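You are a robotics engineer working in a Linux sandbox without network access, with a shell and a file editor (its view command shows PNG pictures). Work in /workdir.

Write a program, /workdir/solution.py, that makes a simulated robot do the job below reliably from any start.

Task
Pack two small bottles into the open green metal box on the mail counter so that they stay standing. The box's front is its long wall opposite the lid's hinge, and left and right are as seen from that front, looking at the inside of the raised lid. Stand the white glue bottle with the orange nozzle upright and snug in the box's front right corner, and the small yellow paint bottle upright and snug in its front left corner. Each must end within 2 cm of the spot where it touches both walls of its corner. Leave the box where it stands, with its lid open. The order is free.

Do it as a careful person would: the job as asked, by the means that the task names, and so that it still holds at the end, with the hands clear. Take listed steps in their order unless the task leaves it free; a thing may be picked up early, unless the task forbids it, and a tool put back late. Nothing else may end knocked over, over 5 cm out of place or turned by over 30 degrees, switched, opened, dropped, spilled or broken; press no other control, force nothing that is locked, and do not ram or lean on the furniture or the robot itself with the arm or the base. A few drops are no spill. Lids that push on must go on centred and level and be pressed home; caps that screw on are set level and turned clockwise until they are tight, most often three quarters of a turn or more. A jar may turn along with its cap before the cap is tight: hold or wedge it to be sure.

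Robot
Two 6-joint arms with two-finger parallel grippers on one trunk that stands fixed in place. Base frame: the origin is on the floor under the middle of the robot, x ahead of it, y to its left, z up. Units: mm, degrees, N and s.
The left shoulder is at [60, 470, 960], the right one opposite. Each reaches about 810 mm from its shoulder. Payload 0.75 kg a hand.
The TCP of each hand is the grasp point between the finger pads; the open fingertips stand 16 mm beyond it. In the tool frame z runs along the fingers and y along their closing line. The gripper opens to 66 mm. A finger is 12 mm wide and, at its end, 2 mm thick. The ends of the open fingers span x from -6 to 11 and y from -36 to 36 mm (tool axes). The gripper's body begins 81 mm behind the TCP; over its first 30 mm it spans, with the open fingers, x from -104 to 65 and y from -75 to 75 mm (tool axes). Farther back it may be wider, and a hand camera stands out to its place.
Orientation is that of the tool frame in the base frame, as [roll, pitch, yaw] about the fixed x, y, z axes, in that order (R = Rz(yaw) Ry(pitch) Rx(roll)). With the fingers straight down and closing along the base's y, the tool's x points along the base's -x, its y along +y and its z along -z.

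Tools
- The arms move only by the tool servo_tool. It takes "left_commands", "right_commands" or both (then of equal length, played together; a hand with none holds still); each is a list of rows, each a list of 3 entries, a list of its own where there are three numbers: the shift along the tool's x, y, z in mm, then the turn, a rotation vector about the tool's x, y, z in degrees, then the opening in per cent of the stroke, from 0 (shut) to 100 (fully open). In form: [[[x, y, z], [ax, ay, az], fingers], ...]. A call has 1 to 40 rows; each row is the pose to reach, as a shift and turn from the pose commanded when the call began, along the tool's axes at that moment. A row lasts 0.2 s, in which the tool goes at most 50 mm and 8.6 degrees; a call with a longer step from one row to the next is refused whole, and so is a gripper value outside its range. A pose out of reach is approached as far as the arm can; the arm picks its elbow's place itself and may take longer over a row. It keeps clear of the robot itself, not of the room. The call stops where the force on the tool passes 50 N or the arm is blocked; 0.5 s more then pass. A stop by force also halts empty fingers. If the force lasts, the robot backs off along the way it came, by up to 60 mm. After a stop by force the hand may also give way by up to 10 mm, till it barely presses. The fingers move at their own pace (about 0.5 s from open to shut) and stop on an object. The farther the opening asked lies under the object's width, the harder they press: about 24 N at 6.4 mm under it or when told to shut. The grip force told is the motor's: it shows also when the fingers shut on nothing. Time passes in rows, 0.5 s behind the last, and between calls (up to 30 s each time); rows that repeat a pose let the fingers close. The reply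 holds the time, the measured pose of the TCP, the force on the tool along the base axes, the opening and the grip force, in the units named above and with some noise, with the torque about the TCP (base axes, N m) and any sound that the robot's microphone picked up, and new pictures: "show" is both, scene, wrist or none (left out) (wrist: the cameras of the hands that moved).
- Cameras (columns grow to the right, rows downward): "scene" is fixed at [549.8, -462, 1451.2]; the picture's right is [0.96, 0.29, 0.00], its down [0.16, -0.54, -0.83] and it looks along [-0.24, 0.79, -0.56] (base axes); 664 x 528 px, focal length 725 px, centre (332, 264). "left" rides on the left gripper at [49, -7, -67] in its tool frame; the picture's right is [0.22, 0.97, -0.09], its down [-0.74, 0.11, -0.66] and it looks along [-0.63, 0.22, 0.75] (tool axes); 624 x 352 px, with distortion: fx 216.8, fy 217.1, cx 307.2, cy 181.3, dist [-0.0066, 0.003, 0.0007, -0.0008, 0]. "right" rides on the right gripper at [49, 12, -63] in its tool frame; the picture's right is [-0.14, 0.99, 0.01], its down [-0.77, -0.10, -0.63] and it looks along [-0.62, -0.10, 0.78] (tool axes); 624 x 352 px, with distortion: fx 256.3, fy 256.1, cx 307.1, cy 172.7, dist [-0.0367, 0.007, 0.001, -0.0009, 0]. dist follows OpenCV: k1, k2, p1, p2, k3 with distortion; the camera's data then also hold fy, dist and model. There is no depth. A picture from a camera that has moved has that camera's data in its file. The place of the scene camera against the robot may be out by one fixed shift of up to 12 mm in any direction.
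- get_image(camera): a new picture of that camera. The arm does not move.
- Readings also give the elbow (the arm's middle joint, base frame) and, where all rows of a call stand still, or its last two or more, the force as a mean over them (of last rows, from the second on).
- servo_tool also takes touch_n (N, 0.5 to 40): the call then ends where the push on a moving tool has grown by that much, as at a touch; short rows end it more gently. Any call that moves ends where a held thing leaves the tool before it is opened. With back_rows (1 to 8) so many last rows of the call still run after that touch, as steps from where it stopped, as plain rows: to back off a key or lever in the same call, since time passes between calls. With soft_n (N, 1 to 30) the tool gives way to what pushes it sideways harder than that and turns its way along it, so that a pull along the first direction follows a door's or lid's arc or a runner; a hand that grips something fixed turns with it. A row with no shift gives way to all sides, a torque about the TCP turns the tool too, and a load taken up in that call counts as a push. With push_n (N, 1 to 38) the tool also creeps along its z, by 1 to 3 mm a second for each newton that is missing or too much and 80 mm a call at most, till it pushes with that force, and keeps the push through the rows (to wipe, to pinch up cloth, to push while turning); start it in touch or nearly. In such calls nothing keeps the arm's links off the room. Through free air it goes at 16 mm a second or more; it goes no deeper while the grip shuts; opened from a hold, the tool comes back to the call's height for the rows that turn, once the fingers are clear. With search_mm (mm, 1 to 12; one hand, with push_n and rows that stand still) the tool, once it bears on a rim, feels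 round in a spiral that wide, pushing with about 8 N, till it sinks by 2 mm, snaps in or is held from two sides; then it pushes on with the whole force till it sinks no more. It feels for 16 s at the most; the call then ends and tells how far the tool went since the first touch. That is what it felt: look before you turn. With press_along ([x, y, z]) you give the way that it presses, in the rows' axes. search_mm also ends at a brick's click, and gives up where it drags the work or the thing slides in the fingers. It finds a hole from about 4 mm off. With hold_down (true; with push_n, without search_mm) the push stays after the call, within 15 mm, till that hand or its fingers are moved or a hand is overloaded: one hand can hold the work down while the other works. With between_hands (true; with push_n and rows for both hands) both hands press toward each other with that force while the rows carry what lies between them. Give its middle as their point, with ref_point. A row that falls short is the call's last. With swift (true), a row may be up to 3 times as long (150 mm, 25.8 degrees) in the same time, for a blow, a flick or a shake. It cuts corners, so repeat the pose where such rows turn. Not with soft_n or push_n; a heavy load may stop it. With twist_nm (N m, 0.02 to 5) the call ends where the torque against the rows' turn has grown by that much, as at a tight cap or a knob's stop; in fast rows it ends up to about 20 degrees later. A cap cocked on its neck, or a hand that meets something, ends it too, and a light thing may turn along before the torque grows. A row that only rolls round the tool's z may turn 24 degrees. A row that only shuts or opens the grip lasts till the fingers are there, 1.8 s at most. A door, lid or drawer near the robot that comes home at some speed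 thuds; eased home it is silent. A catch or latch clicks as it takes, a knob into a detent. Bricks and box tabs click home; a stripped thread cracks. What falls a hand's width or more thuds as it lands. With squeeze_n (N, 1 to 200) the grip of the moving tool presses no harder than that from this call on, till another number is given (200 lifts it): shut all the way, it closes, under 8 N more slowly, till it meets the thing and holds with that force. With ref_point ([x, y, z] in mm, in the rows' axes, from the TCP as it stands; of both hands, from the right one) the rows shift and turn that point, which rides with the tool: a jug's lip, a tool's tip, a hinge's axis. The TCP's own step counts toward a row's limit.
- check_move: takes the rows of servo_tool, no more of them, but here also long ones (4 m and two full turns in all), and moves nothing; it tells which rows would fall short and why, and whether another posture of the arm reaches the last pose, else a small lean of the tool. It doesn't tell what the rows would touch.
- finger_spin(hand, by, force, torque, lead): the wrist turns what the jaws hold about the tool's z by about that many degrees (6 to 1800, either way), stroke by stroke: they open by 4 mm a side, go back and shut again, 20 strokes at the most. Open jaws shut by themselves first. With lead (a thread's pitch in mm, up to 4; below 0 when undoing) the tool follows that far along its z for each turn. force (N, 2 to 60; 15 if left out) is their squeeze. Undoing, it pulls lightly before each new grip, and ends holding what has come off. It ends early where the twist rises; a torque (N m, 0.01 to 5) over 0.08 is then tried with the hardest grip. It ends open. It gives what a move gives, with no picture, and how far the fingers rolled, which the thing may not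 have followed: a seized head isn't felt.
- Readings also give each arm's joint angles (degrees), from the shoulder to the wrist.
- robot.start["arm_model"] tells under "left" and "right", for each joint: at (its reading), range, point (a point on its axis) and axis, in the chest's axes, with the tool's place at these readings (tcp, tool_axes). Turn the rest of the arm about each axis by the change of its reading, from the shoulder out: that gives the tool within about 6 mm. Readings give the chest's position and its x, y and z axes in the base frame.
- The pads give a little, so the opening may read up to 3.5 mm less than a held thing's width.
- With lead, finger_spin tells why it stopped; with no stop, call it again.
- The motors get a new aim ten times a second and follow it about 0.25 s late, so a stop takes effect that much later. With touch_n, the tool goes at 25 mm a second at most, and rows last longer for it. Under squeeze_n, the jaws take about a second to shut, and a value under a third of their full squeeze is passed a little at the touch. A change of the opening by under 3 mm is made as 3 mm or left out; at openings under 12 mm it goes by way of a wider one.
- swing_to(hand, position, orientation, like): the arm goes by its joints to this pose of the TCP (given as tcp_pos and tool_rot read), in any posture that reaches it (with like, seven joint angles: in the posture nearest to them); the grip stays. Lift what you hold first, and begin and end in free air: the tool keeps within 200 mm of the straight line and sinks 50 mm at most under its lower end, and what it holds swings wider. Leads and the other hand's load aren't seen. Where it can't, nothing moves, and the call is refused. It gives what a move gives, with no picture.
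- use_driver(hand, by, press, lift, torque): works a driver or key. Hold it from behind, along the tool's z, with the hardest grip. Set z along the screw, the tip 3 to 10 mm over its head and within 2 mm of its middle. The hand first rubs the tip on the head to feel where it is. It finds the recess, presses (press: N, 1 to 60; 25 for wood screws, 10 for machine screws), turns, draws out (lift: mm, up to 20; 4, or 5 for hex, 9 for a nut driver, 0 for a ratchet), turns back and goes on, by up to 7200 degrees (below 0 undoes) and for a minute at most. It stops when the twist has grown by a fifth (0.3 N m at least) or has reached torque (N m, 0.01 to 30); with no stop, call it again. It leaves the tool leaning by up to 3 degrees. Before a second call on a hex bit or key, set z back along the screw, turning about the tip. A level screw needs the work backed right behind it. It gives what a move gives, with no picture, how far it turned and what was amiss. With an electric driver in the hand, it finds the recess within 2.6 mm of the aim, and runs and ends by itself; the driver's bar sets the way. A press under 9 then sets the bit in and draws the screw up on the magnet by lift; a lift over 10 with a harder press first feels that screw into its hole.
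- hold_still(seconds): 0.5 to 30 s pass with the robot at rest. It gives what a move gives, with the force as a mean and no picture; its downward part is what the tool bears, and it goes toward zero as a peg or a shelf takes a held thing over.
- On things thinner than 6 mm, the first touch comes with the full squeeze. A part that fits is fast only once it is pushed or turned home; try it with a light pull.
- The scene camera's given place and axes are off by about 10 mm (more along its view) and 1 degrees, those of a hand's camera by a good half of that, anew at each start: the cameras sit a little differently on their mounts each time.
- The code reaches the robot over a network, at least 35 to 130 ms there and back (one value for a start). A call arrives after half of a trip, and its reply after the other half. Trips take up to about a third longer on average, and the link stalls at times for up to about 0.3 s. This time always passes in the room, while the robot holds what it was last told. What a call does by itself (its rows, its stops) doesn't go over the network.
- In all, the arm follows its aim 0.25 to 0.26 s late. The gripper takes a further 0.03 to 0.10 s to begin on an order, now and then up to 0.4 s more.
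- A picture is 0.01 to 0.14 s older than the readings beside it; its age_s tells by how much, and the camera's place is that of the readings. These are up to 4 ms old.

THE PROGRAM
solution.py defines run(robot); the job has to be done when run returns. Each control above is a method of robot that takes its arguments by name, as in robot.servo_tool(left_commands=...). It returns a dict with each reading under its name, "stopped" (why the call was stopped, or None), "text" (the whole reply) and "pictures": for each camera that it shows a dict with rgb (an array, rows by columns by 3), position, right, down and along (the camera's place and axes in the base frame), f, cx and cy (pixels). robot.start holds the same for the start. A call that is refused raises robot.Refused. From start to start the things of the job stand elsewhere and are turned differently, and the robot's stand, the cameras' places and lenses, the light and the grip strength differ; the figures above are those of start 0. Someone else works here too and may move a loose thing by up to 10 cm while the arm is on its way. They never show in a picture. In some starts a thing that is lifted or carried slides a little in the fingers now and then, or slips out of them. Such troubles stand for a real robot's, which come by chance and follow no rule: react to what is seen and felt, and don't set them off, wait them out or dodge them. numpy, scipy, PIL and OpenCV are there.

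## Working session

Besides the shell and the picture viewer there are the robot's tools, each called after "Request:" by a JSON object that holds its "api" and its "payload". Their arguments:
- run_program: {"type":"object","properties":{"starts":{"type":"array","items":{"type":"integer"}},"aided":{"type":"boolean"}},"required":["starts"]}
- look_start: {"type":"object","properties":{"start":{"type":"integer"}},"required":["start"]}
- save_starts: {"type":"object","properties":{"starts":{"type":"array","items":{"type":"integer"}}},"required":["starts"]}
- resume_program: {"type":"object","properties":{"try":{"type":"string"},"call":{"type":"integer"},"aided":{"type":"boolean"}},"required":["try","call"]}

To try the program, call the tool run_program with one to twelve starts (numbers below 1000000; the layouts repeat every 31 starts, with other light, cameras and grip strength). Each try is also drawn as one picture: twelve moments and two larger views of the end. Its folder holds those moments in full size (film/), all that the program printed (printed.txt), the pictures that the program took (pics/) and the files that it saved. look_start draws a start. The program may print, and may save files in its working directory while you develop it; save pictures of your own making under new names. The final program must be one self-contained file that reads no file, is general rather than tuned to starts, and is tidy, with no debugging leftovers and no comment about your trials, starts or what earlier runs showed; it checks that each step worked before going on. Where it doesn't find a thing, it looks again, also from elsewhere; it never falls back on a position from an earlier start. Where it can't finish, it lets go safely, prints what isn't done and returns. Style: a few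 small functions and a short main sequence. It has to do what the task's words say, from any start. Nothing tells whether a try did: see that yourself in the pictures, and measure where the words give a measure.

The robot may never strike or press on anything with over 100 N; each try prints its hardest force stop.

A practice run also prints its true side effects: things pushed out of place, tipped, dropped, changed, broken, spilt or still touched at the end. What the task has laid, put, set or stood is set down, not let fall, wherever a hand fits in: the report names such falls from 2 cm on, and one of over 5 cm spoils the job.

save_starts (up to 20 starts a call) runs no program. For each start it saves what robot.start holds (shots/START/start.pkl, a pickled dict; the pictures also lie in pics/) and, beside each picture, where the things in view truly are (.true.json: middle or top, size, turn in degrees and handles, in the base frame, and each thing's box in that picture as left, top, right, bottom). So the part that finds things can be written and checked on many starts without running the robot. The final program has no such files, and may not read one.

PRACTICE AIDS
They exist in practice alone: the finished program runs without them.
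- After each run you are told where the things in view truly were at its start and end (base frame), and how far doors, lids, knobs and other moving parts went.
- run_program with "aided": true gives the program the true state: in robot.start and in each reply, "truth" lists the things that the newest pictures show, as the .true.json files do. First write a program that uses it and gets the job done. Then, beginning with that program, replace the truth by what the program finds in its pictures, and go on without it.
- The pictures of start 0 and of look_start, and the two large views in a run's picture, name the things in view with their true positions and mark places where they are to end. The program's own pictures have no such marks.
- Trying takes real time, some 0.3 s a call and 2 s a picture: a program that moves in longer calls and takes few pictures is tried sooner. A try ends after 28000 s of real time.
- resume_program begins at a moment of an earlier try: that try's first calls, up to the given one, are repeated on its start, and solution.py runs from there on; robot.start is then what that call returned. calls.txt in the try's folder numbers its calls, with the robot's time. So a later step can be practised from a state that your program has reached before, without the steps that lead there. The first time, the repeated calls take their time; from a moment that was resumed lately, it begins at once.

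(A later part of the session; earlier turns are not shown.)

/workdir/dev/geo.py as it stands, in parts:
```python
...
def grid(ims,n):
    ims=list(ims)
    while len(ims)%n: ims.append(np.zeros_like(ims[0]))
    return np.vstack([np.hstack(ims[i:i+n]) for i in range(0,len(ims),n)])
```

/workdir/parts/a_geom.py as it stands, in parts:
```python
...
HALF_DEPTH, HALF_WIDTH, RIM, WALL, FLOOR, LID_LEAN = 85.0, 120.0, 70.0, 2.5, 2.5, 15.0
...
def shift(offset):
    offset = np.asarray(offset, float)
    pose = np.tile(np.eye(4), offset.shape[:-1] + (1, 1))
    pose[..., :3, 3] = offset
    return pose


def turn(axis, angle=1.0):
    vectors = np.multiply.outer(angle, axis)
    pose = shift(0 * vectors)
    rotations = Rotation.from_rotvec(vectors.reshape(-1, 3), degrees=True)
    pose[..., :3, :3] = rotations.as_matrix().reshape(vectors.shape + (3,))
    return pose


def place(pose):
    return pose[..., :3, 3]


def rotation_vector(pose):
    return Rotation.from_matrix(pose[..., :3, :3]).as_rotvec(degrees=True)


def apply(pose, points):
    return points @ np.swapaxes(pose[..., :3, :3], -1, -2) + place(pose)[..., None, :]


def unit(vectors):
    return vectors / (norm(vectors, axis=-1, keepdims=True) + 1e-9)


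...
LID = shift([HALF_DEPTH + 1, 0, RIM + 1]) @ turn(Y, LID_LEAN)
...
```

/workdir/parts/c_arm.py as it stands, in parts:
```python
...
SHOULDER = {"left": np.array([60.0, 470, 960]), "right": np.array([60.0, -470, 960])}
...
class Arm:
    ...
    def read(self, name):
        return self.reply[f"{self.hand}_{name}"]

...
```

```bash
cd /workdir
head -32 runs/005_start25/out.txt; grep -h MISHAP runs/005*/out.txt | cut -c1-170
```

```text
paint bottle err 435 tilt 0
 plan right 89.0 55.0 [599.  31. 861.] False
  to 35 [-0.1  0.5 -1.9] 2.4
  to 0 [ 0.6 -0.9 -0.8] 1.8
  grip ([35, 1, 31], 1, 22.5)
  over ([36, 1, 31], 1, 22.4) lift 111 [ 1. -1.  0.]
  in ([35, 1, 31], 1, 22.4)
  down -5 [ 0.  -0.6  6.6] [8.3, 8.2, 6.5]
  down ([35, 1, 30], 1, 22.4)
  open ([41, 1, 34], 0, 49.4)
paint bottle err 244 tilt 0
 plan left 89.0 45.0 [553. 266. 861.] True
  to 35 [ 0.8 -1.1 -1. ] 2.3
  to 0 [-1.1 -0.3 -4.4] 4.9
  grip ([33, 3, 36], 0, 25.4)
  over ([38, 4, 42], 3, 22.0) lift 92 [-3.  1.  2.]
  in ([37, 3, 42], 4, 22.0)
  down -5 [ 3.4 -0.7 13.4] [5.2, -3.6, 16.2]
  down ([37, 2, 42], 4, 22.0)
  open ([35, 5, 43], 0, 49.0)
paint bottle err 15 tilt 0
glue bottle err 229 tilt 0
 plan right 102.0 60.0 [565.  85. 861.] True
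  to 35 [-1.   0.4 -1.2] 5.5
  to 0 [ 0.8 -0.6  0.9] 2.8
  grip ([35, 1, 25], 1, 23.0)
  over ([34, 1, 25], 2, 23.0) lift 101 [  2.  -0. -12.]
  in ([35, 1, 22], 4, 22.8)
  down -5 [-0.9  1.   5.4] [9.4, 10.5, 5.0]
  down ([35, 1, 23], 4, 22.9)
  open ([38, 3, 21], 0, 48.9)
glue bottle err 78 tilt 0
  MISHAP stopped in row 9 (left hand): the force on the tool passed its limit at 50 N (the readings are from after the stop); the commanded pose is now the measured one 1
  MISHAP stopped in row 7 (left hand): the held thing left the tool; the commanded pose is now the measured one 115.7 [ 541.  -31. 1015.]
  MISHAP stopped in row 8 (right hand): the held thing left the tool; the commanded pose is now the measured one 185.4 [ 578.  -94. 1061.]
  MISHAP moved [ -29.  217. -121.] before 35 81.0 [ 529. -235. 1142.]
  MISHAP moved [-15. 237.   3.] before 35 153.5 [ 514.   53. 1016.]
  MISHAP moved [-76. 186. -95.] before 0 221.8 [ 577. -148. 1094.]
  MISHAP moved [-14.  90.   2.] before 35 279.5 [ 494.   96. 1036.]
```

View /workdir/runs/005_start21/film.png

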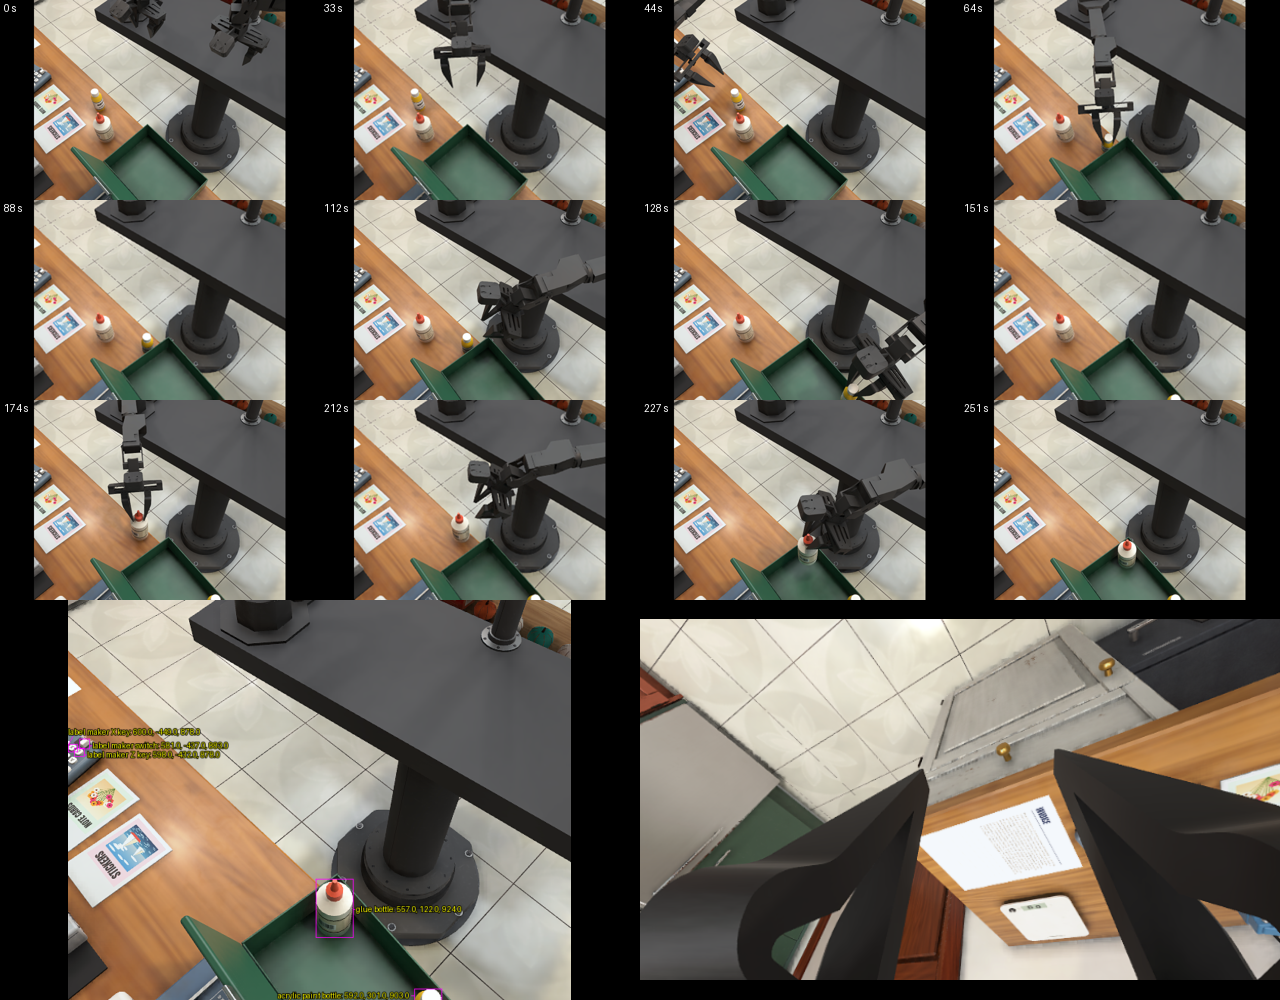

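```bash
cd /workdir; cat > dev/z.py <<'E'
import pickle,glob,numpy as np
TN={'paint bottle':'acrylic paint bottle','glue bottle':'glue bottle'}
for d in sorted(glob.glob('runs/005*')):
    L=pickle.load(open(d+'/log.pkl','rb')); print(d[9:],end='')
    for e in L:
        if e['tag'] in('grip','over','in'):
            t=e['truth'][TN[e['bottle']]]; T=e['tool']; r=(T[:3,:3].T@(np.array(t['centre'])-T[:3,3])).round().astype(int)
            if e['tag']=='grip': print('\n ',e['bottle'][0],e['hand'][0],end=' '); p0=T[:3,3]
            print(e['tag'],*((T[:3,3]-p0).round().astype(int) if e['tag']=='over' else []),'(',*r,')',t['tilt'],round(e['gap']),end=' | ')
    print()
E
python3 dev/z.py
```

```text
start1
  p l grip ( 40 -3 27 ) 3 23 | over -19 411 93 ( 41 1 28 ) 1 23 | in ( 40 0 28 ) 1 23 | 
start10
  p r grip ( 33 0 35 ) 0 24 | over -36 103 20 ( 33 0 34 ) 1 24 | in ( 34 0 35 ) 1 24 | 
  p l grip ( 29 -1 38 ) 1 24 | over -31 288 92 ( 29 -1 38 ) 1 24 | in ( 29 -1 38 ) 1 24 | 
  g r grip ( 37 1 24 ) 0 25 | over -6 9 89 ( 37 -2 24 ) 3 24 | in ( 37 -1 23 ) 3 23 | 
  g l grip ( 27 -2 34 ) 0 33 | over -15 78 88 ( 27 -1 33 ) 0 33 | in ( 26 -1 33 ) 1 33 | 
start13
  p r grip ( 32 1 38 ) 0 23 | over -26 45 18 ( 32 0 38 ) 1 23 | in ( 32 1 38 ) 0 23 | 
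  p l grip ( 40 5 32 ) 6 23 | over 11 355 84 ( 48 1 43 ) 4 23 | in ( 48 4 42 ) 3 23 | 
  g l grip ( 33 6 29 ) 4 23 | over -43 136 78 ( 33 4 29 ) 5 23 | in ( 33 8 29 ) 4 23 | 
start17
  p l grip ( 28 -8 32 ) 0 23 | over -42 386 98 ( 30 -5 30 ) 1 22 | in ( 30 -6 31 ) 1 22 | 
  g l grip ( 28 -7 31 ) 0 23 | over -65 180 85 ( 29 -4 31 ) 1 23 | in ( 29 -5 32 ) 1 23 | 
start21
  p r grip ( 40 7 33 ) 0 25 | over 7 76 88 ( 38 3 31 ) 14 25 | in ( 37 9 23 ) 8 25 | 
  p l grip ( 28 3 37 ) 0 26 | over 32 225 93 ( 28 3 40 ) 1 23 | in ( 28 3 41 ) 1 23 | 
  g r grip ( 30 9 33 ) 0 31 | over -69 79 5 ( 29 7 34 ) 2 30 | in ( 30 7 34 ) 2 30 | 
  g l grip ( 28 3 33 ) 0 33 | over 33 129 84 ( 28 2 33 ) 2 33 | in ( 27 3 34 ) 1 33 | 
start25
  p r grip ( 35 1 31 ) 1 22 | over -14 48 113 ( 36 1 31 ) 1 22 | in ( 35 1 31 ) 1 22 | 
  p l grip ( 33 3 36 ) 0 25 | over -34 220 95 ( 38 4 42 ) 3 22 | in ( 37 3 42 ) 4 22 | 
  g r grip ( 35 1 25 ) 1 23 | over -8 15 87 ( 34 1 25 ) 2 23 | in ( 35 1 22 ) 4 23 | 
  g l grip ( 33 5 40 ) 3 23 | over -4 92 73 ( 34 4 44 ) 4 23 | in ( 34 4 44 ) 3 23 | 
start34
  p r grip ( 33 -1 38 ) 0 24 | over 12 141 128 ( 33 -2 39 ) 1 24 | in ( 33 -1 39 ) 1 24 | 
  p l grip ( 24 6 31 ) 0 27 | 
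  p l grip ( 32 4 35 ) 3 22 | over 22 252 89 ( 32 3 36 ) 4 22 | in ( 35 5 38 ) 3 22 | 
  g r grip ( 38 -1 29 ) 1 25 | 
start4
  p r grip ( 34 -3 35 ) 1 23 | over -8 47 122 ( 35 -2 37 ) 0 23 | in ( 56 -176 -132 ) 0 22 | 
  p l grip ( 34 3 41 ) 1 23 | over -5 224 92 ( 10 -189 186 ) 1 23 | in ( -44 -191 120 ) 1 23 | 
  g r grip ( 33 -5 29 ) 0 25 | over -6 16 96 ( 35 -6 30 ) 4 23 | in ( 43 -195 -108 ) 4 23 | 
  g l grip ( 27 2 32 ) 2 25 | over 5 101 89 ( 38 -81 138 ) 2 25 | in ( -7 -83 82 ) 2 25 | 
```

```bash
cd /workdir; sed -n '11,40p' runs/005_start34/out.txt | grep -v -e ' to ' -e down | cut -c1-150; echo; sed -n '11,50p' runs/005_start13/out.txt| cut -c1-220; cat > dev/z.py <<'E'
from geo import *
ims=[]
for s in(34,13):
    L=pickle.load(open(f'runs/005_start{s}/log.pkl','rb'))
    for i,e in enumerate(L):
        if e['tag']=='mishap' or (s==13 and e['tag']=='over' and e['hand']=='left' and e['bottle'][0]=='p'):
            for f in L[i-1:i+1]:
                im=f['pics'][f['hand']]['rgb'][::-1,::-1,::-1].copy(); cv2.putText(im,f"{s} {f['tag']}",(5,340),0,.9,(0,0,255),2); ims.append(cv2.resize(im,(416,234)))
cv2.imwrite('dev/v.png',grid(ims,4))
E
python3 dev/z.py
```

```text
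paint bottle err 278 tilt 0
 plan left 89.0 45.0 [554. 236. 864.] True
  grip ([24, 6, 31], 0, 27.4)
  MISHAP stopped in row 7 (left hand): the held thing left the tool; the commanded pose is now the measured one 115.7 [ 541.  -31. 1015.]
   {'name': 'acrylic paint bottle', 'centre': [543.0, -33.0, 910.0], 'size': [35.0, 35.0, 98.0], 'yaw': -177.0, 'tilt': 0, 'foot_top_z': [861.0, 959.0
paint bottle err 274 tilt 0
 plan left 89.0 45.0 [554. 236. 864.] True
  grip ([32, 4, 35], 3, 22.2)
  over ([32, 3, 36], 4, 22.2) lift 93 [-1.  1. -5.]
  in ([35, 5, 38], 3, 22.2)
  open ([34, 2, 39], 0, 49.2)
paint bottle err 10 tilt 0
glue bottle err 155 tilt 0
 plan right 102.0 50.0 [540.  56. 864.] True
  grip ([38, -1, 29], 1, 24.8)
  MISHAP stopped in row 8 (right hand): the held thing left the tool; the commanded pose is now the measured one 185.4 [ 578.  -94. 1061.]
   {'name': 'glue bottle', 'centre': [595.0, -19.0, 920.0], 'size': [52.0, 52.0, 140.0], 'yaw': -79.0, 'tilt': 55, 'foot_top_z': [854.0, 987.0]}
glue bottle err 94 tilt 55

paint bottle err 381 tilt 0
 plan left 89.0 55.0 [514. 275. 866.] True
  to 35 [ 0.5 -0.5 -1.9] 4.9
  to 0 [-0.1 -0.7  0.8] 3.0
  grip ([40, 5, 32], 6, 22.9)
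  over ([48, 1, 43], 4, 22.9) lift 93 [ 1.  0. -5.]
  in ([48, 4, 42], 3, 22.7)
  MISHAP stopped in row 9 (left hand): the force on the tool passed its limit at 50 N (the readings are from after the stop); the commanded pose is now the measured one 132.7 [513. 271. 979.]
   {'name': 'acrylic paint bottle', 'centre': [512.0, 279.0, 917.0], 'size': [35.0, 35.0, 98.0], 'yaw': -159.0, 'tilt': 5, 'foot_top_z': [866.0, 967.0]}
paint bottle err 7 tilt 0
glue bottle err 133 tilt 0
 plan left 102.0 50.0 [513.  93. 866.] True
  to 35 [2.4 1.3 1. ] 3.1
  to 0 [-0.1 -1.2  0.2] 1.8
  grip ([33, 6, 29], 4, 23.3)
  over ([33, 4, 29], 5, 23.3) lift 93 [  0.  -2. -10.]
  in ([33, 8, 29], 4, 23.3)
  down -5 [ 1.3 -1.6  9.9] [3.3, -1.8, 7.8]
  down ([33, 7, 29], 4, 23.3)
  open ([36, 2, 29], 0, 49.4)
glue bottle err 8 tilt 0
```

View /workdir/dev/v.png

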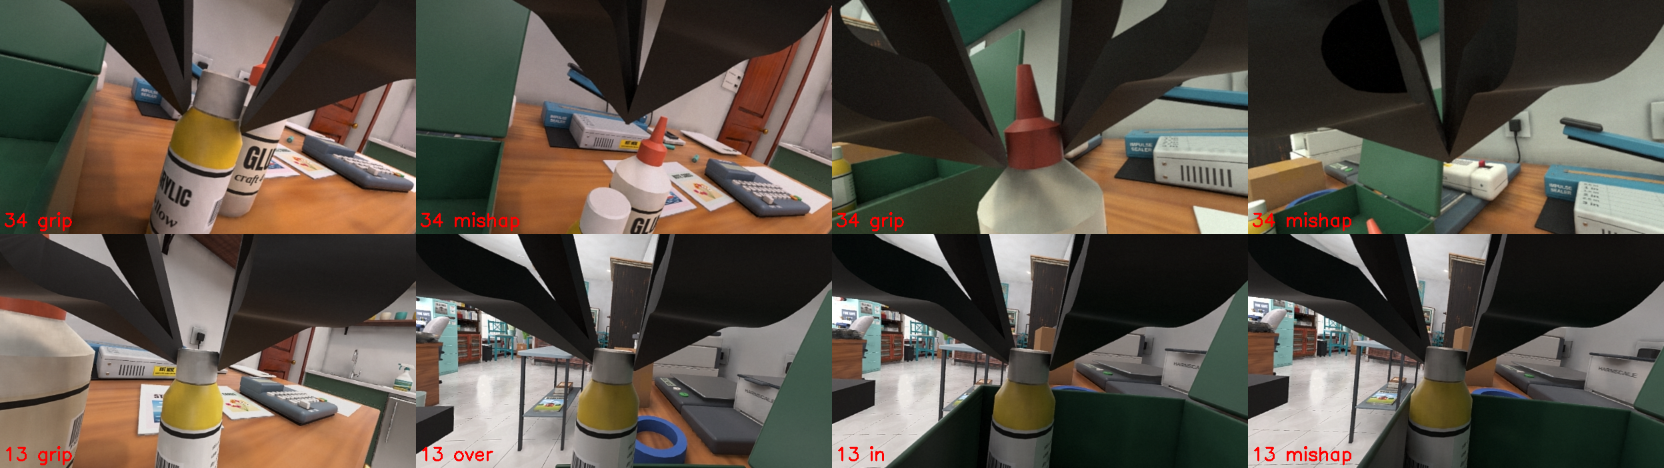

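```bash
cd /workdir
cat > parts/b_vision.py <<'E'
# ---------------------------------------------------------------- vision

def ramp(values, zero, one):
    return np.clip((values - zero) / (one - zero), 0, 1)


def colour_maps(rgb):
    """How well each pixel fits each colour (0 to 1), once the picture's cast is taken out."""
    red, green, blue = np.moveaxis(np.log(rgb + 8), -1, 0)
    redness, yellowness, light = red - green, green - blue, rgb.mean(axis=-1)
    for reach in (0.3, 0.2, 0.12):
        grey = (np.hypot(redness, yellowness) < reach) & (light > 50) & (rgb.max(axis=-1) < 250)
        if grey.sum() > 500:
            redness, yellowness = redness - np.median(redness[grey]), yellowness - np.median(yellowness[grey])
    chroma, hue = np.hypot(redness, yellowness), np.degrees(np.arctan2(yellowness, redness))
    return {
        "green": ramp(redness, -0.05, -0.2) * ramp(yellowness, -0.04, 0.06),
        "orange": ramp(redness, 0.4, 0.6) * ramp(hue, 48, 36),
        "yellow": ramp(yellowness, 0.4, 0.65) * ramp(hue, 66, 76) * ramp(hue, 110, 100),
        "wood": ramp(chroma, 0.2, 0.35) * ramp(hue, 25, 35) * ramp(hue, 82, 74),
        "white": ramp(chroma, 0.45, 0.25) * ramp(light, 45, 80),
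        "dark": ramp(light, 75, 45),
    }


class View:
    """A picture with its camera's lens and pose."""

    def __init__(self, picture):
        self.lens = picture
        self.rgb = cv2.GaussianBlur(np.float32(picture["rgb"]), (0, 0), 0.7)
        self.colours = colour_maps(self.rgb)
        self.pose = shift(picture["position"])
        axes = np.transpose([picture["right"], picture["down"], picture["along"]])
        self.pose[:3, :3] = Rotation.from_matrix(axes).as_matrix()

    def pixels(self, points):
        """Where points of the camera's frame show in the picture."""
        lens = self.lens
        k1, k2, p1, p2, _ = lens.get("dist", np.zeros(5))
        x, y = np.moveaxis(points[..., :2] / np.maximum(points[..., 2:], 1), -1, 0)
        square = np.minimum(x * x + y * y, 3)
        scale = 1 + k1 * square + k2 * square**2
        u = x * scale + 2 * p1 * x * y + p2 * (square + 2 * x * x)
        v = y * scale + 2 * p2 * x * y + p1 * (square + 2 * y * y)
        return np.stack([lens["f"] * u + lens["cx"], lens.get("fy", lens["f"]) * v + lens["cy"]], axis=-1)

    def shows(self, colour, points):
        return sample(self.colours[colour], self.pixels(apply(inv(self.pose), points)))


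def sample(image, pixels):
    return map_coordinates(image, [pixels[..., 1], pixels[..., 0]], order=1)


# A model is a list of convex parts: (corners, colour).
BOX_MODEL = [
    (grid([-HALF_DEPTH, HALF_DEPTH], [-HALF_WIDTH, HALF_WIDTH], [0, RIM]), "green"),
    (apply(LID, grid([0, 10], [-HALF_WIDTH, HALF_WIDTH], [0, 2 * HALF_DEPTH])), "green")]


def bottle_model(bottle):
    ring = turn(Z, np.arange(0, 360, 15.0))[:, :3, 0]
    return [(np.r_[low[1] * ring + low[0] * Z, high[1] * ring + high[0] * Z], low[2])
            for low, high in zip(bottle.profile, bottle.profile[1:])]


def outline(view, corners):
    """Points round the outline of a convex part (camera frame), and their outward normals in the picture."""
    flat = corners[:, :2] / np.maximum(corners[:, 2:], 1)
    hull = corners[cv2.convexHull(np.float32(flat), returnPoints=False)[:, 0]]
    hull = np.r_[hull, hull[:1]]
    run = np.r_[0, np.cumsum(norm(np.diff(hull, axis=0), axis=1))]
    at = np.linspace(0, run[-1], int(np.clip(run[-1] / 2, 40, 200)), endpoint=False)
    points, ahead = (np.transpose([np.interp(at + step, run, axis) for axis in hull.T]) for step in (0, 0.01))
    along = unit(view.pixels(ahead) - view.pixels(points))
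    return points, np.c_[along[:, 1], -along[:, 0]]


def match_edges(view, model, pose, reach, hidden):
    """Pair the model's outline points with the nearby pixels at which their colour ends."""
    to_camera, found = inv(view.pose) @ pose, []
    steps = np.arange(-reach - 3, reach + 4)
    for corners, colour in model:
        points, normals = outline(view, apply(to_camera, corners))
        lines = view.pixels(points)[:, None] + steps[:, None] * normals[:, None]
        inside = ((lines > 0) & (lines < np.array(view.rgb.shape[1::-1]) - 1)).all(axis=-1)
        fits = sample(view.colours[colour], lines)
        rgb = np.stack([sample(view.rgb[..., k], lines) for k in range(3)], axis=-1)
        slope = norm(rgb[:, 2:] - rgb[:, :-2], axis=-1)
        ends = (fits[:, :-6] + fits[:, 1:-5] - fits[:, 5:-1] - fits[:, 6:]) / 2 * inside[:, :-6] * inside[:, 6:]
        score = ramp(ends, 0.3, 0.6) * np.sqrt(slope[:, 2:-2]) * (1 - 0.3 * abs(steps[3:-3]) / reach)
        row, best = np.arange(len(points)), score.argmax(axis=1)
        before, peak, after = (slope[row, best + k] for k in (1, 2, 3))
        fine = np.clip((after - before) / np.maximum(4 * peak - 2 * before - 2 * after, 1e-3), -1, 1)
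        keep = (score[row, best] > 1.5) & ~hidden(view, apply(view.pose, points), pose)
        found.append(np.c_[apply(inv(to_camera), points), lines[row, best + 3] + fine[:, None] * normals, normals][keep])
    return np.split(np.concatenate(found), [3, 5], axis=1)


def never_hidden(view, points, pose):
    return np.zeros(len(points), bool)


def nudge(values):
    """A small motion: three shifts and a rotation vector."""
    return shift(values[:3]) @ turn(values[3:6])


def fit(views, model, poses_for, spread, reaches, hidden=never_hidden):
    """Lay a model on the edges in the views.

    poses_for(values) gives the model's pose for each view, and spread how far each value may
    be from zero. Returns the best values and how many edge points agree with them.
    """
    def misses(scaled):
        return np.concatenate([
            ((view.pixels(apply(inv(view.pose) @ pose, points)) - pixels) * normals).sum(axis=1)
            for view, pose, (points, pixels, normals) in zip(views, poses_for(scaled * spread), matches)])

    scaled = np.zeros(len(spread))
    for reach in reaches:
        matches = [match_edges(view, model, pose, reach, hidden)
                   for view, pose in zip(views, poses_for(scaled * spread))]
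        for width in reach * np.array([0.6, 0.35, 0.2]):
            miss = misses(scaled)
            slopes = np.transpose([misses(scaled + 1e-3 * step) - miss for step in np.eye(len(spread))]) / 1e-3
            weighted = slopes.T * 0.2 / (1 + (miss / width)**2)**2
            scaled -= np.linalg.solve(weighted @ slopes + np.eye(len(spread)), weighted @ miss + scaled)
    return scaled * spread, int((abs(misses(scaled)) < 1.2).sum())


def guess_box(view):
    """The pose within the arms' reach at which the box best covers what is green in the view."""
    floor = grid(np.linspace(-1, 1, 4), np.linspace(-1, 1, 5), [0]) * [HALF_DEPTH - 10, HALF_WIDTH - 10, 0]
    inner = np.r_[floor + 10 * Z, floor + (RIM - 5) * Z, apply(LID, floor[:, ::-1] + [5, 0, HALF_DEPTH])]
    places = grid(np.arange(350, 800, 12), np.arange(-450, 550, 12), [SHOULDER["left"][2] - 100])
    places = places[view.shows("green", places[:, None] + inner[::4]).mean(axis=1) > 0.3]
    poses = (shift(places)[:, None] @ turn(Z, np.arange(-30, 31, 5.0))).reshape(-1, 4, 4)
    cover = view.shows("green", apply(poses, inner)).mean(axis=1)
    return poses[cover.argmax()] if cover.max(initial=0) > 0.5 else None


E
cat > dev/lib.py <<'E'
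import sys,json,glob,time,pickle,os
for f in ('a_geom','b_vision','c_arm','d_plan'): exec(open(f'/workdir/parts/{f}.py').read())
np.set_printoptions(suppress=True,precision=1,linewidth=170)
TN={'paint bottle':'acrylic paint bottle','glue bottle':'glue bottle'}
def shot(s):
    T={}
    for f in glob.glob(f'/workdir/shots/{s}/pics/*.true.json'):
        for t in json.load(open(f))['things']: T[t['name']]=t
    return pickle.load(open(f'/workdir/shots/{s}/start.pkl','rb')),T
SHOTS=sorted(int(x) for x in os.listdir('/workdir/shots'))
def tbox(T):
    t=T['cash box inside']; return shift(np.array(t['top'])-FLOOR*Z)@turn(Z,t['yaw']+90)
def draw(im,view,model,pose,k=1,reach=3,hidden=never_hidden):
    for c,col in model:
        p,n=outline(view,apply(inv(view.pose)@pose,c))
        for u in view.pixels(p):
            if abs(u).max()<3000: cv2.circle(im,(int((u[0]+.5)*k),int((u[1]+.5)*k)),0,(255,0,255),-1)
    if reach:
        for u in match_edges(view,model,pose,reach,hidden)[1]: cv2.circle(im,(int((u[0]+.5)*k),int((u[1]+.5)*k)),0,(0,255,255),-1)
    return im
def bgr(view,k=1): return cv2.resize(np.ascontiguousarray(view.lens['rgb'][:,:,::-1]),None,fx=k,fy=k)
def tile(ims,n,path='/workdir/dev/v.png'):
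    ims=list(ims)
    while len(ims)%n: ims.append(np.zeros_like(ims[0]))
    cv2.imwrite(path,np.vstack([np.hstack(ims[i:i+n]) for i in range(0,len(ims),n)]))
def six(T): return np.r_[place(T),rotation_vector(T)]
E
cat > dev/z.py <<'E'
from lib import *
ims=[]
for s in SHOTS:
    d,T=shot(s); v=View(d['pictures']['scene']); t0=time.time(); g=guess_box(v)
    x,n=fit([v],BOX_MODEL,lambda x:[g@nudge(x)],np.array([20,20,20,1.5,1.5,6]),(16,10,6,3,3)); b=g@nudge(x)
    print(s,six(inv(tbox(T))@b) if T else '',n,round(time.time()-t0,1),end=' | ' if s%2==0 else '\n')
    if s in(0,4,19,28): ims.append(cv2.getRectSubPix(draw(bgr(v,2),v,BOX_MODEL,b,2),(720,680),tuple(2*v.pixels(apply(inv(v.pose)@b,np.array([[20,0,90.]])))[0])))
tile(ims,2)
E
python3 dev/z.py
```

```text
0 [-19.3  17.8  22.5   0.5   0.6   0.4] 282 0.1 | 1 [11.8 56.8  5.5  0.6 -0.3  0.7] 187 0.1
2 [ 18.6   7.3 -24.6  -1.3   0.1   0.1] 240 0.1 | 3 [ 7.2 -3.2 -3.6 -1.  -0.7  0.5] 230 0.1
4 [ 8.6 24.8 -4.3  0.3 -0.6  1. ] 264 0.1 | 5 [-0.6 10.9  6.2  0.7  1.1 -0. ] 162 0.1
6 [-4.9 19.7  7.8 -0.   0.8  0.2] 297 0.1 | 7 [-12.3  -6.3  -4.7  -0.5   0.8  -0.9] 228 0.1
8 [ 11.9  -4.1 -14.9  -1.4   0.1  -0.8] 247 0.1 | 9 [7.7 1.2 4.4 0.4 0.6 0.3] 187 0.0
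10 [-15.8 -33.7   7.3  -1.1  -3.1  30.1] 61 0.0 | 11  281 0.1
12 [11.1 -8.8 -4.3 -0.  -0.5  0. ] 240 0.1 | 13 [22.   8.8  4.8 -0.2 -0.7 -0.5] 269 0.1
14 [54.1 19.7 16.1 -0.3 -0.8 -2. ] 239 0.1 | 15  210 0.1
16 [-10.8  -7.4 -23.2  -0.4   1.2   0.5] 153 0.0 | 17 [ -6.  -18.   12.3  -0.2   0.1  -1.4] 274 0.1
18 [ 23.9   1.1 -20.3   1.8  -0.7   0.7] 290 0.1 | 19 [ 27.3 -10.   17.6   0.2  -1.   -5.8] 74 0.0
20 [-0.5 -5.7 -1.  -1.9 -0.1 -2.7] 128 0.0 | 21 [-43.5   0.6   4.9  -0.1   0.   27.8] 5 0.0
22 [  0.4   2.1 -16.   -1.    0.7  -0.4] 296 0.1 | 23 [-7.8  1.7  7.1 -0.6  0.6  0.6] 204 0.0
24 [-9.2  4.6 12.3 -0.1 -0.4  0.8] 212 0.1 | 25 [19.1  6.9  6.8  0.1 -0.4 -0.7] 310 0.0
26  226 0.0 | 27 [23.9 -6.8 -0.8  0.  -0.5 -0.2] 221 0.0
28 [ -4.3 -22.6 -36.1  -3.8   0.7   1.5] 140 0.0 | 29 [ -9.7 -26.2   1.4   0.2   0.3  -0.8] 294 0.1
30 [ 12.3 -27.1  15.8  -0.9  -0.2   0.3] 234 0.1 | 31 [-3.7  3.7 -5.  -0.6  0.3 -1.3] 280 0.1
32 [-13.4   5.1  -7.6  -0.5   0.4   0.3] 273 0.1 | 33 [-14.8  12.9  -3.6  -0.8   0.3   0.4] 287 0.1
34 [ 2.3 16.8  2.1  0.5  0.  -1.3] 245 0.1 | 35 [ 14.9   5.  -21.7   0.2  -1.1   6.1] 67 0.1
42  275 0.1 | 46 [-17.5  -6.2  -0.5  -0.9   0.6  -0.4] 227 0.1 | 62 [-4.2 13.4 -1.7  0.7  0.5 -0.3] 195 0.0 | 73  248 0.1
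```

View /workdir/dev/v.png

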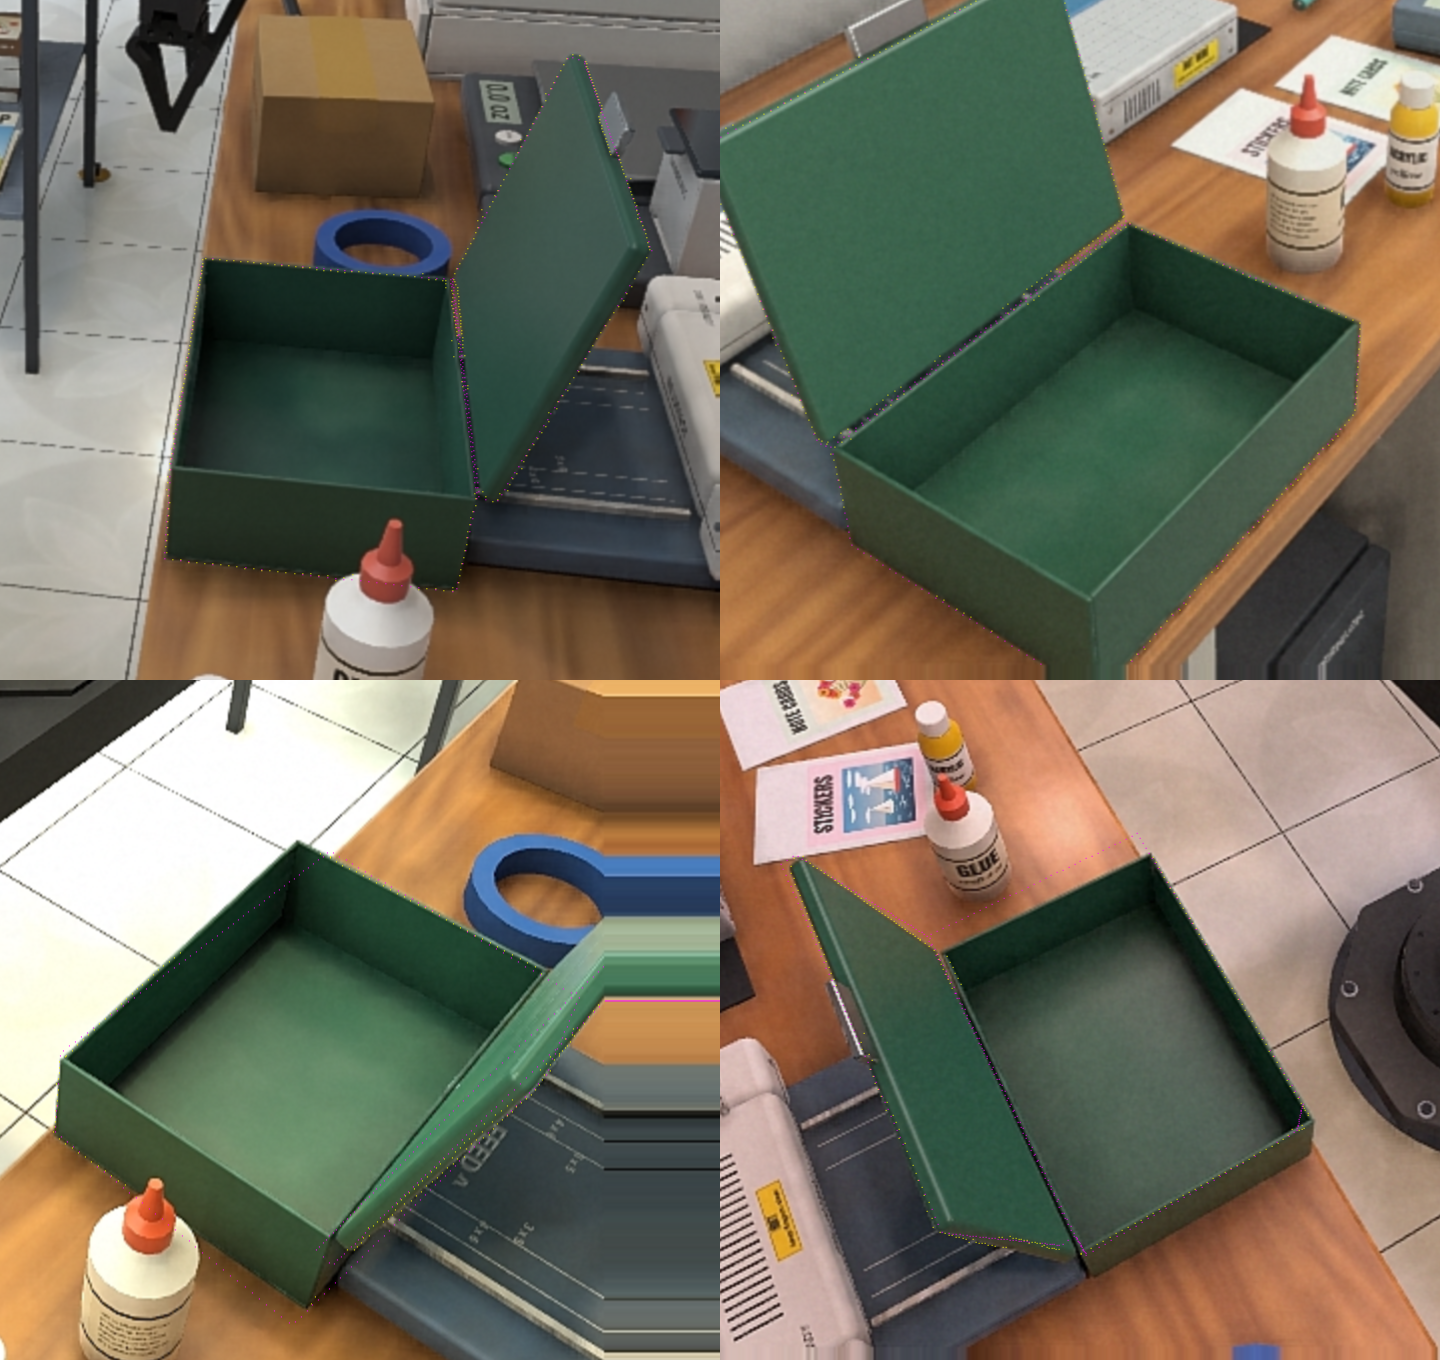

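```bash
cd /workdir; python3 - <<'E'
s=open('parts/b_vision.py').read()
s=s.replace('''ramp(redness, -0.05, -0.2) * ramp(yellowness, -0.04, 0.06)''','''ramp(0.3 * np.minimum(yellowness, 0.35) - redness, 0.05, 0.16)
        * ramp(yellowness, -0.06, 0.04) * ramp(yellowness, 0.8, 0.6)''')
s=s.replace('''    def shows(self, colour, points):
        return sample(self.colours[colour], self.pixels(apply(inv(self.pose), points)))


def sample(image, pixels):
    return map_coordinates(image, [pixels[..., 1], pixels[..., 0]], order=1)
''','''    def shows(self, colour, points, unseen=0.0):
        return sample(self.colours[colour], self.pixels(apply(inv(self.pose), points)), unseen)


def sample(image, pixels, outside=0.0):
    return map_coordinates(image, [pixels[..., 1], pixels[..., 0]], order=1, cval=outside)
''')
s=s[:s.index('def guess_box')]+'''def fit_best(views, model, guesses, spread, reaches, hidden=never_hidden):
    """Fit the model from each guessed pose; the pose that most edge points agree with, and their count."""
    results = []
    for guess in guesses:
        values, count = fit(views, model, lambda v: [guess @ nudge(v)] * len(views), spread, reaches, hidden)
        results.append((guess @ nudge(values), count))
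    return max(results, key=lambda result: result[1], default=(None, 0))


def distinct_best(poses, scores, apart, count):
    """The best-scoring poses, no two of them alike."""
    marks, chosen = apply(poses, 100 * np.eye(3)), []
    while len(chosen) < count and scores.max(initial=0) > 0:
        chosen.append(scores.argmax())
        scores = scores * (norm(marks - marks[chosen[-1]], axis=-1).max(axis=-1) > apart)
    return poses[chosen]


def find_box(view, height):
    """The box's pose by this view alone, searched over all that the arms can reach; or None."""
    face = grid(np.linspace(-1, 1, 5), np.linspace(-1, 1, 7), [0]) * [HALF_DEPTH - 4, HALF_WIDTH - 4, 0]
    surface = np.r_[face + 4 * Z, face + (RIM - 4) * Z, apply(LID, face[:, ::-1] + [5, 0, HALF_DEPTH])]
    places = grid(np.arange(330, 820, 12), np.arange(-450, 600, 12), [height])
    places = places[view.shows("green", places[:, None] + surface[::4]).mean(axis=1) > 0.2]
    poses = (shift(places)[:, None] @ turn(Z, np.arange(-30, 31, 5.0))).reshape(-1, 4, 4)
    cover = view.shows("green", apply(poses, surface), unseen=0.5).mean(axis=1)
    guesses = distinct_best(poses, cover - 0.35, apart=22, count=16)
    pose, count = fit_best([view], BOX_MODEL, guesses, [20, 20, 20, 3, 3, 6], (16, 12, 8, 5, 3, 3))
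    return pose if count > 60 else None


def finger_model(gap):
    face = [(-10, -40), (-1, 16), (10, 16), (25, -20)]
    return [(np.array([(x, side * (gap / 2 + 2 + (2 + (16 - z) / 6) * back), z) for x, z in face for back in (0, 1)]), "dark")
            for side in (-1, 1)]


'''
open('parts/b_vision.py','w').write(s)
E
cat > dev/z.py <<'E'
from lib import *
ims=[]
for s in SHOTS:
    d,T=shot(s); v=View(d['pictures']['scene']); t0=time.time(); b=find_box(v,860)
    if b is None: print(s,None); continue
    n=fit_best([v],BOX_MODEL,[b],[1]*6,(3,))[1]
    print(s,*(six(inv(tbox(T))@b).round().astype(int) if T else ''),f'n{n}',end=' | ')
print(time.time()-t0)
for d in sorted(glob.glob('runs/005*')):
    L=pickle.load(open(d+'/log.pkl','rb')); print(d)
    for e in L:
        if e['tag']=='survey':
            v=View(e['pics'][e['hand']]); B=tbox(e['truth']); b=find_box(v,860)
            if b is None: print('none'); continue
            n=fit_best([v],BOX_MODEL,[b],[1]*6,(3,))[1]
            print('  ',e['hand'][0],six(inv(e['tool'])@B@inv(b)@e['tool']),n)
            if d[-2:] in('10','13'): ims.append(draw(bgr(v),v,BOX_MODEL,b)[::-1,::-1])
tile(ims,3)
E
python3 dev/z.py
```

```text
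0 -19 18 23 1 1 0 n270 | 1 5 43 16 0 0 0 n267 | 2 18 5 -23 -2 0 0 n299 | 3 7 -2 -2 -1 -1 1 n231 | 4 9 24 -4 0 0 1 n288 | 5 1 14 12 1 1 0 n226 | 6 -5 19 8 0 1 0 n289 | 7 -14 -8 -3 -1 1 -1 n235 | 8 11 -5 -14 -1 0 -1 n296 | 9 9 4 8 0 0 0 n224 | 10 -10 -16 -35 3 2 0 n143 | 11 n292 | 12 11 -9 -4 0 -1 0 n239 | 13 22 9 5 0 -1 -1 n272 | 14 51 14 21 -1 -1 -2 n284 | 15 n271 | 16 -2 -19 -10 0 0 0 n220 | 17 -6 -18 13 0 0 -1 n273 | 18 24 1 -20 2 -1 1 n285 | 19 12 4 4 0 1 0 n198 | 20 -12 9 -14 0 1 0 n195 | 21 -13 26 4 2 1 -1 n144 | 22 0 3 -17 -1 1 0 n291 | 23 -7 3 9 0 0 1 n256 | 24 -10 4 13 0 0 1 n212 | 25 19 6 8 0 0 -1 n297 | 26 n252 | 27 24 -7 -1 0 0 0 n265 | 28 -4 -2 -35 0 0 0 n268 | 29 -10 -26 1 0 0 -1 n298 | 30 12 -27 16 -1 0 0 n263 | 31 -4 4 -5 -1 0 -1 n266 | 32 -13 5 -7 -1 0 0 n267 | 33 -14 15 -5 -1 0 0 n295 | 34 2 17 2 1 0 -1 n243 | 35 18 11 -20 -1 -1 -1 n162 | 42 n277 | 46 -18 -5 -1 -1 1 0 n291 | 62 -4 13 -1 1 0 0 n206 | 73 n252 | 0.469926118850708
runs/005_start1
   l [-8.8 -1.8 -1.4 -2.4  1.1  1.8] 188
   l [ 7.9  7.8  6.6 -1.4 -1.   3.6] 219
   l [ 2.5 16.7  0.8  0.9  1.9  4.8] 164
runs/005_start10
   r [ 150.5   47.7 -131.3   -0.9   -0.    -3.2] 156
   r [ 116.5 -246.1 -130.8  -25.5    4.4  -32. ] 127
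   r [  9.6  -8.6 -16.   -1.8   1.   -1.8] 208
   l [ 168.9 -114.2  -33.1   -0.6    0.6  -21.5] 97
   l [ 2.9 -0.3  6.  -2.  -0.8 -1.2] 248
   l [ 8.9 -2.6 -5.4 -0.4  1.5 -1.7] 173
runs/005_start13
   r [128.5  81.3 -93.4  -0.7   2.2   0.8] 149
   r [ 99.1 221.2 -60.4   5.7   2.2  11.9] 119
   r [-3.5 -2.3  9.8 -1.6  1.5  0.9] 234
   l [187.7  79.7 -52.3   8.7  -1.5  14.5] 133
   l [ 0.   1.6  3.7  3.2 -0.6 -3. ] 240
   l [12.4  4.1  4.6  1.4 -4.2 -1.4] 154
runs/005_start17
   l [ -7.4 -13.6  -6.   -0.1   0.3  -3.9] 193
   l [ 1.2 -3.9 -0.5 -0.1 -1.4 -2.3] 236
   l [ 3.4 -7.   1.9 -1.7 -0.9 -2.5] 194
runs/005_start21
   r [138.1  85.5 -97.5   2.   -2.5   2. ] 107
   r [137.5  -7.7 -88.1  -1.1  -0.4  -6. ] 113
   r [-1.  -0.8 -1.2  0.4  1.9  2.7] 219
   l [-1.5  3.3 -0.2  0.2  2.7  1.4] 243
   l [2.5 5.5 2.6 1.9 1.4 2. ] 267
   l [ 4.9  3.   3.9  2.  -0.3  2. ] 175
runs/005_start25
   r [ 153.5    3.3 -109.1   -6.4   -0.1   -4.9] 129
   r [ 84.   50.2 -81.9  -3.4   1.7  -0. ] 121
   r [ 139.9 -146.2 -132.6  -22.     4.3  -27.5] 149
   l [ 2.7  4.4 -3.3 -2.1  2.   5.2] 269
   l [ 6.9  7.3 -1.1 -0.2  2.5  5.3] 223
   l [13.1  5.9  3.4  1.3  1.5  5.8] 211
runs/005_start34
   r [ 18.1  15.7 -34.    2.1   2.1  -0.3] 116
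   r [ -5.5 -13.6   5.3   0.1   0.6  -4.6] 206
   r [-3.3 -9.   5.7 -0.6  1.1 -3.9] 218
   l [-1.9 -3.3 -0.5  2.9  2.2 -0.5] 262
   l [-5.2  2.4 -1.4  4.3 -0.  -0.8] 231
   l [ 0.   4.6  2.1  2.9 -3.6  0.1] 189
runs/005_start4
   r [-10.2  -8.9   0.9  -1.1   1.5  -5.3] 243
   r [  1.2 -88.3 -10.9  -9.2   1.3 -14.9] 114
   r [-7.2 -9.7 -4.5 -2.6 -0.2 -5.1] 216
   l [ -6.   -2.8 -11.6   1.1   2.3  -1. ] 237
   l [-2.4 -1.  -9.1  2.  -0.2 -0.3] 249
   l [  29.7 -114.9  -55.7   -6.2    1.9  -13.6] 110
```

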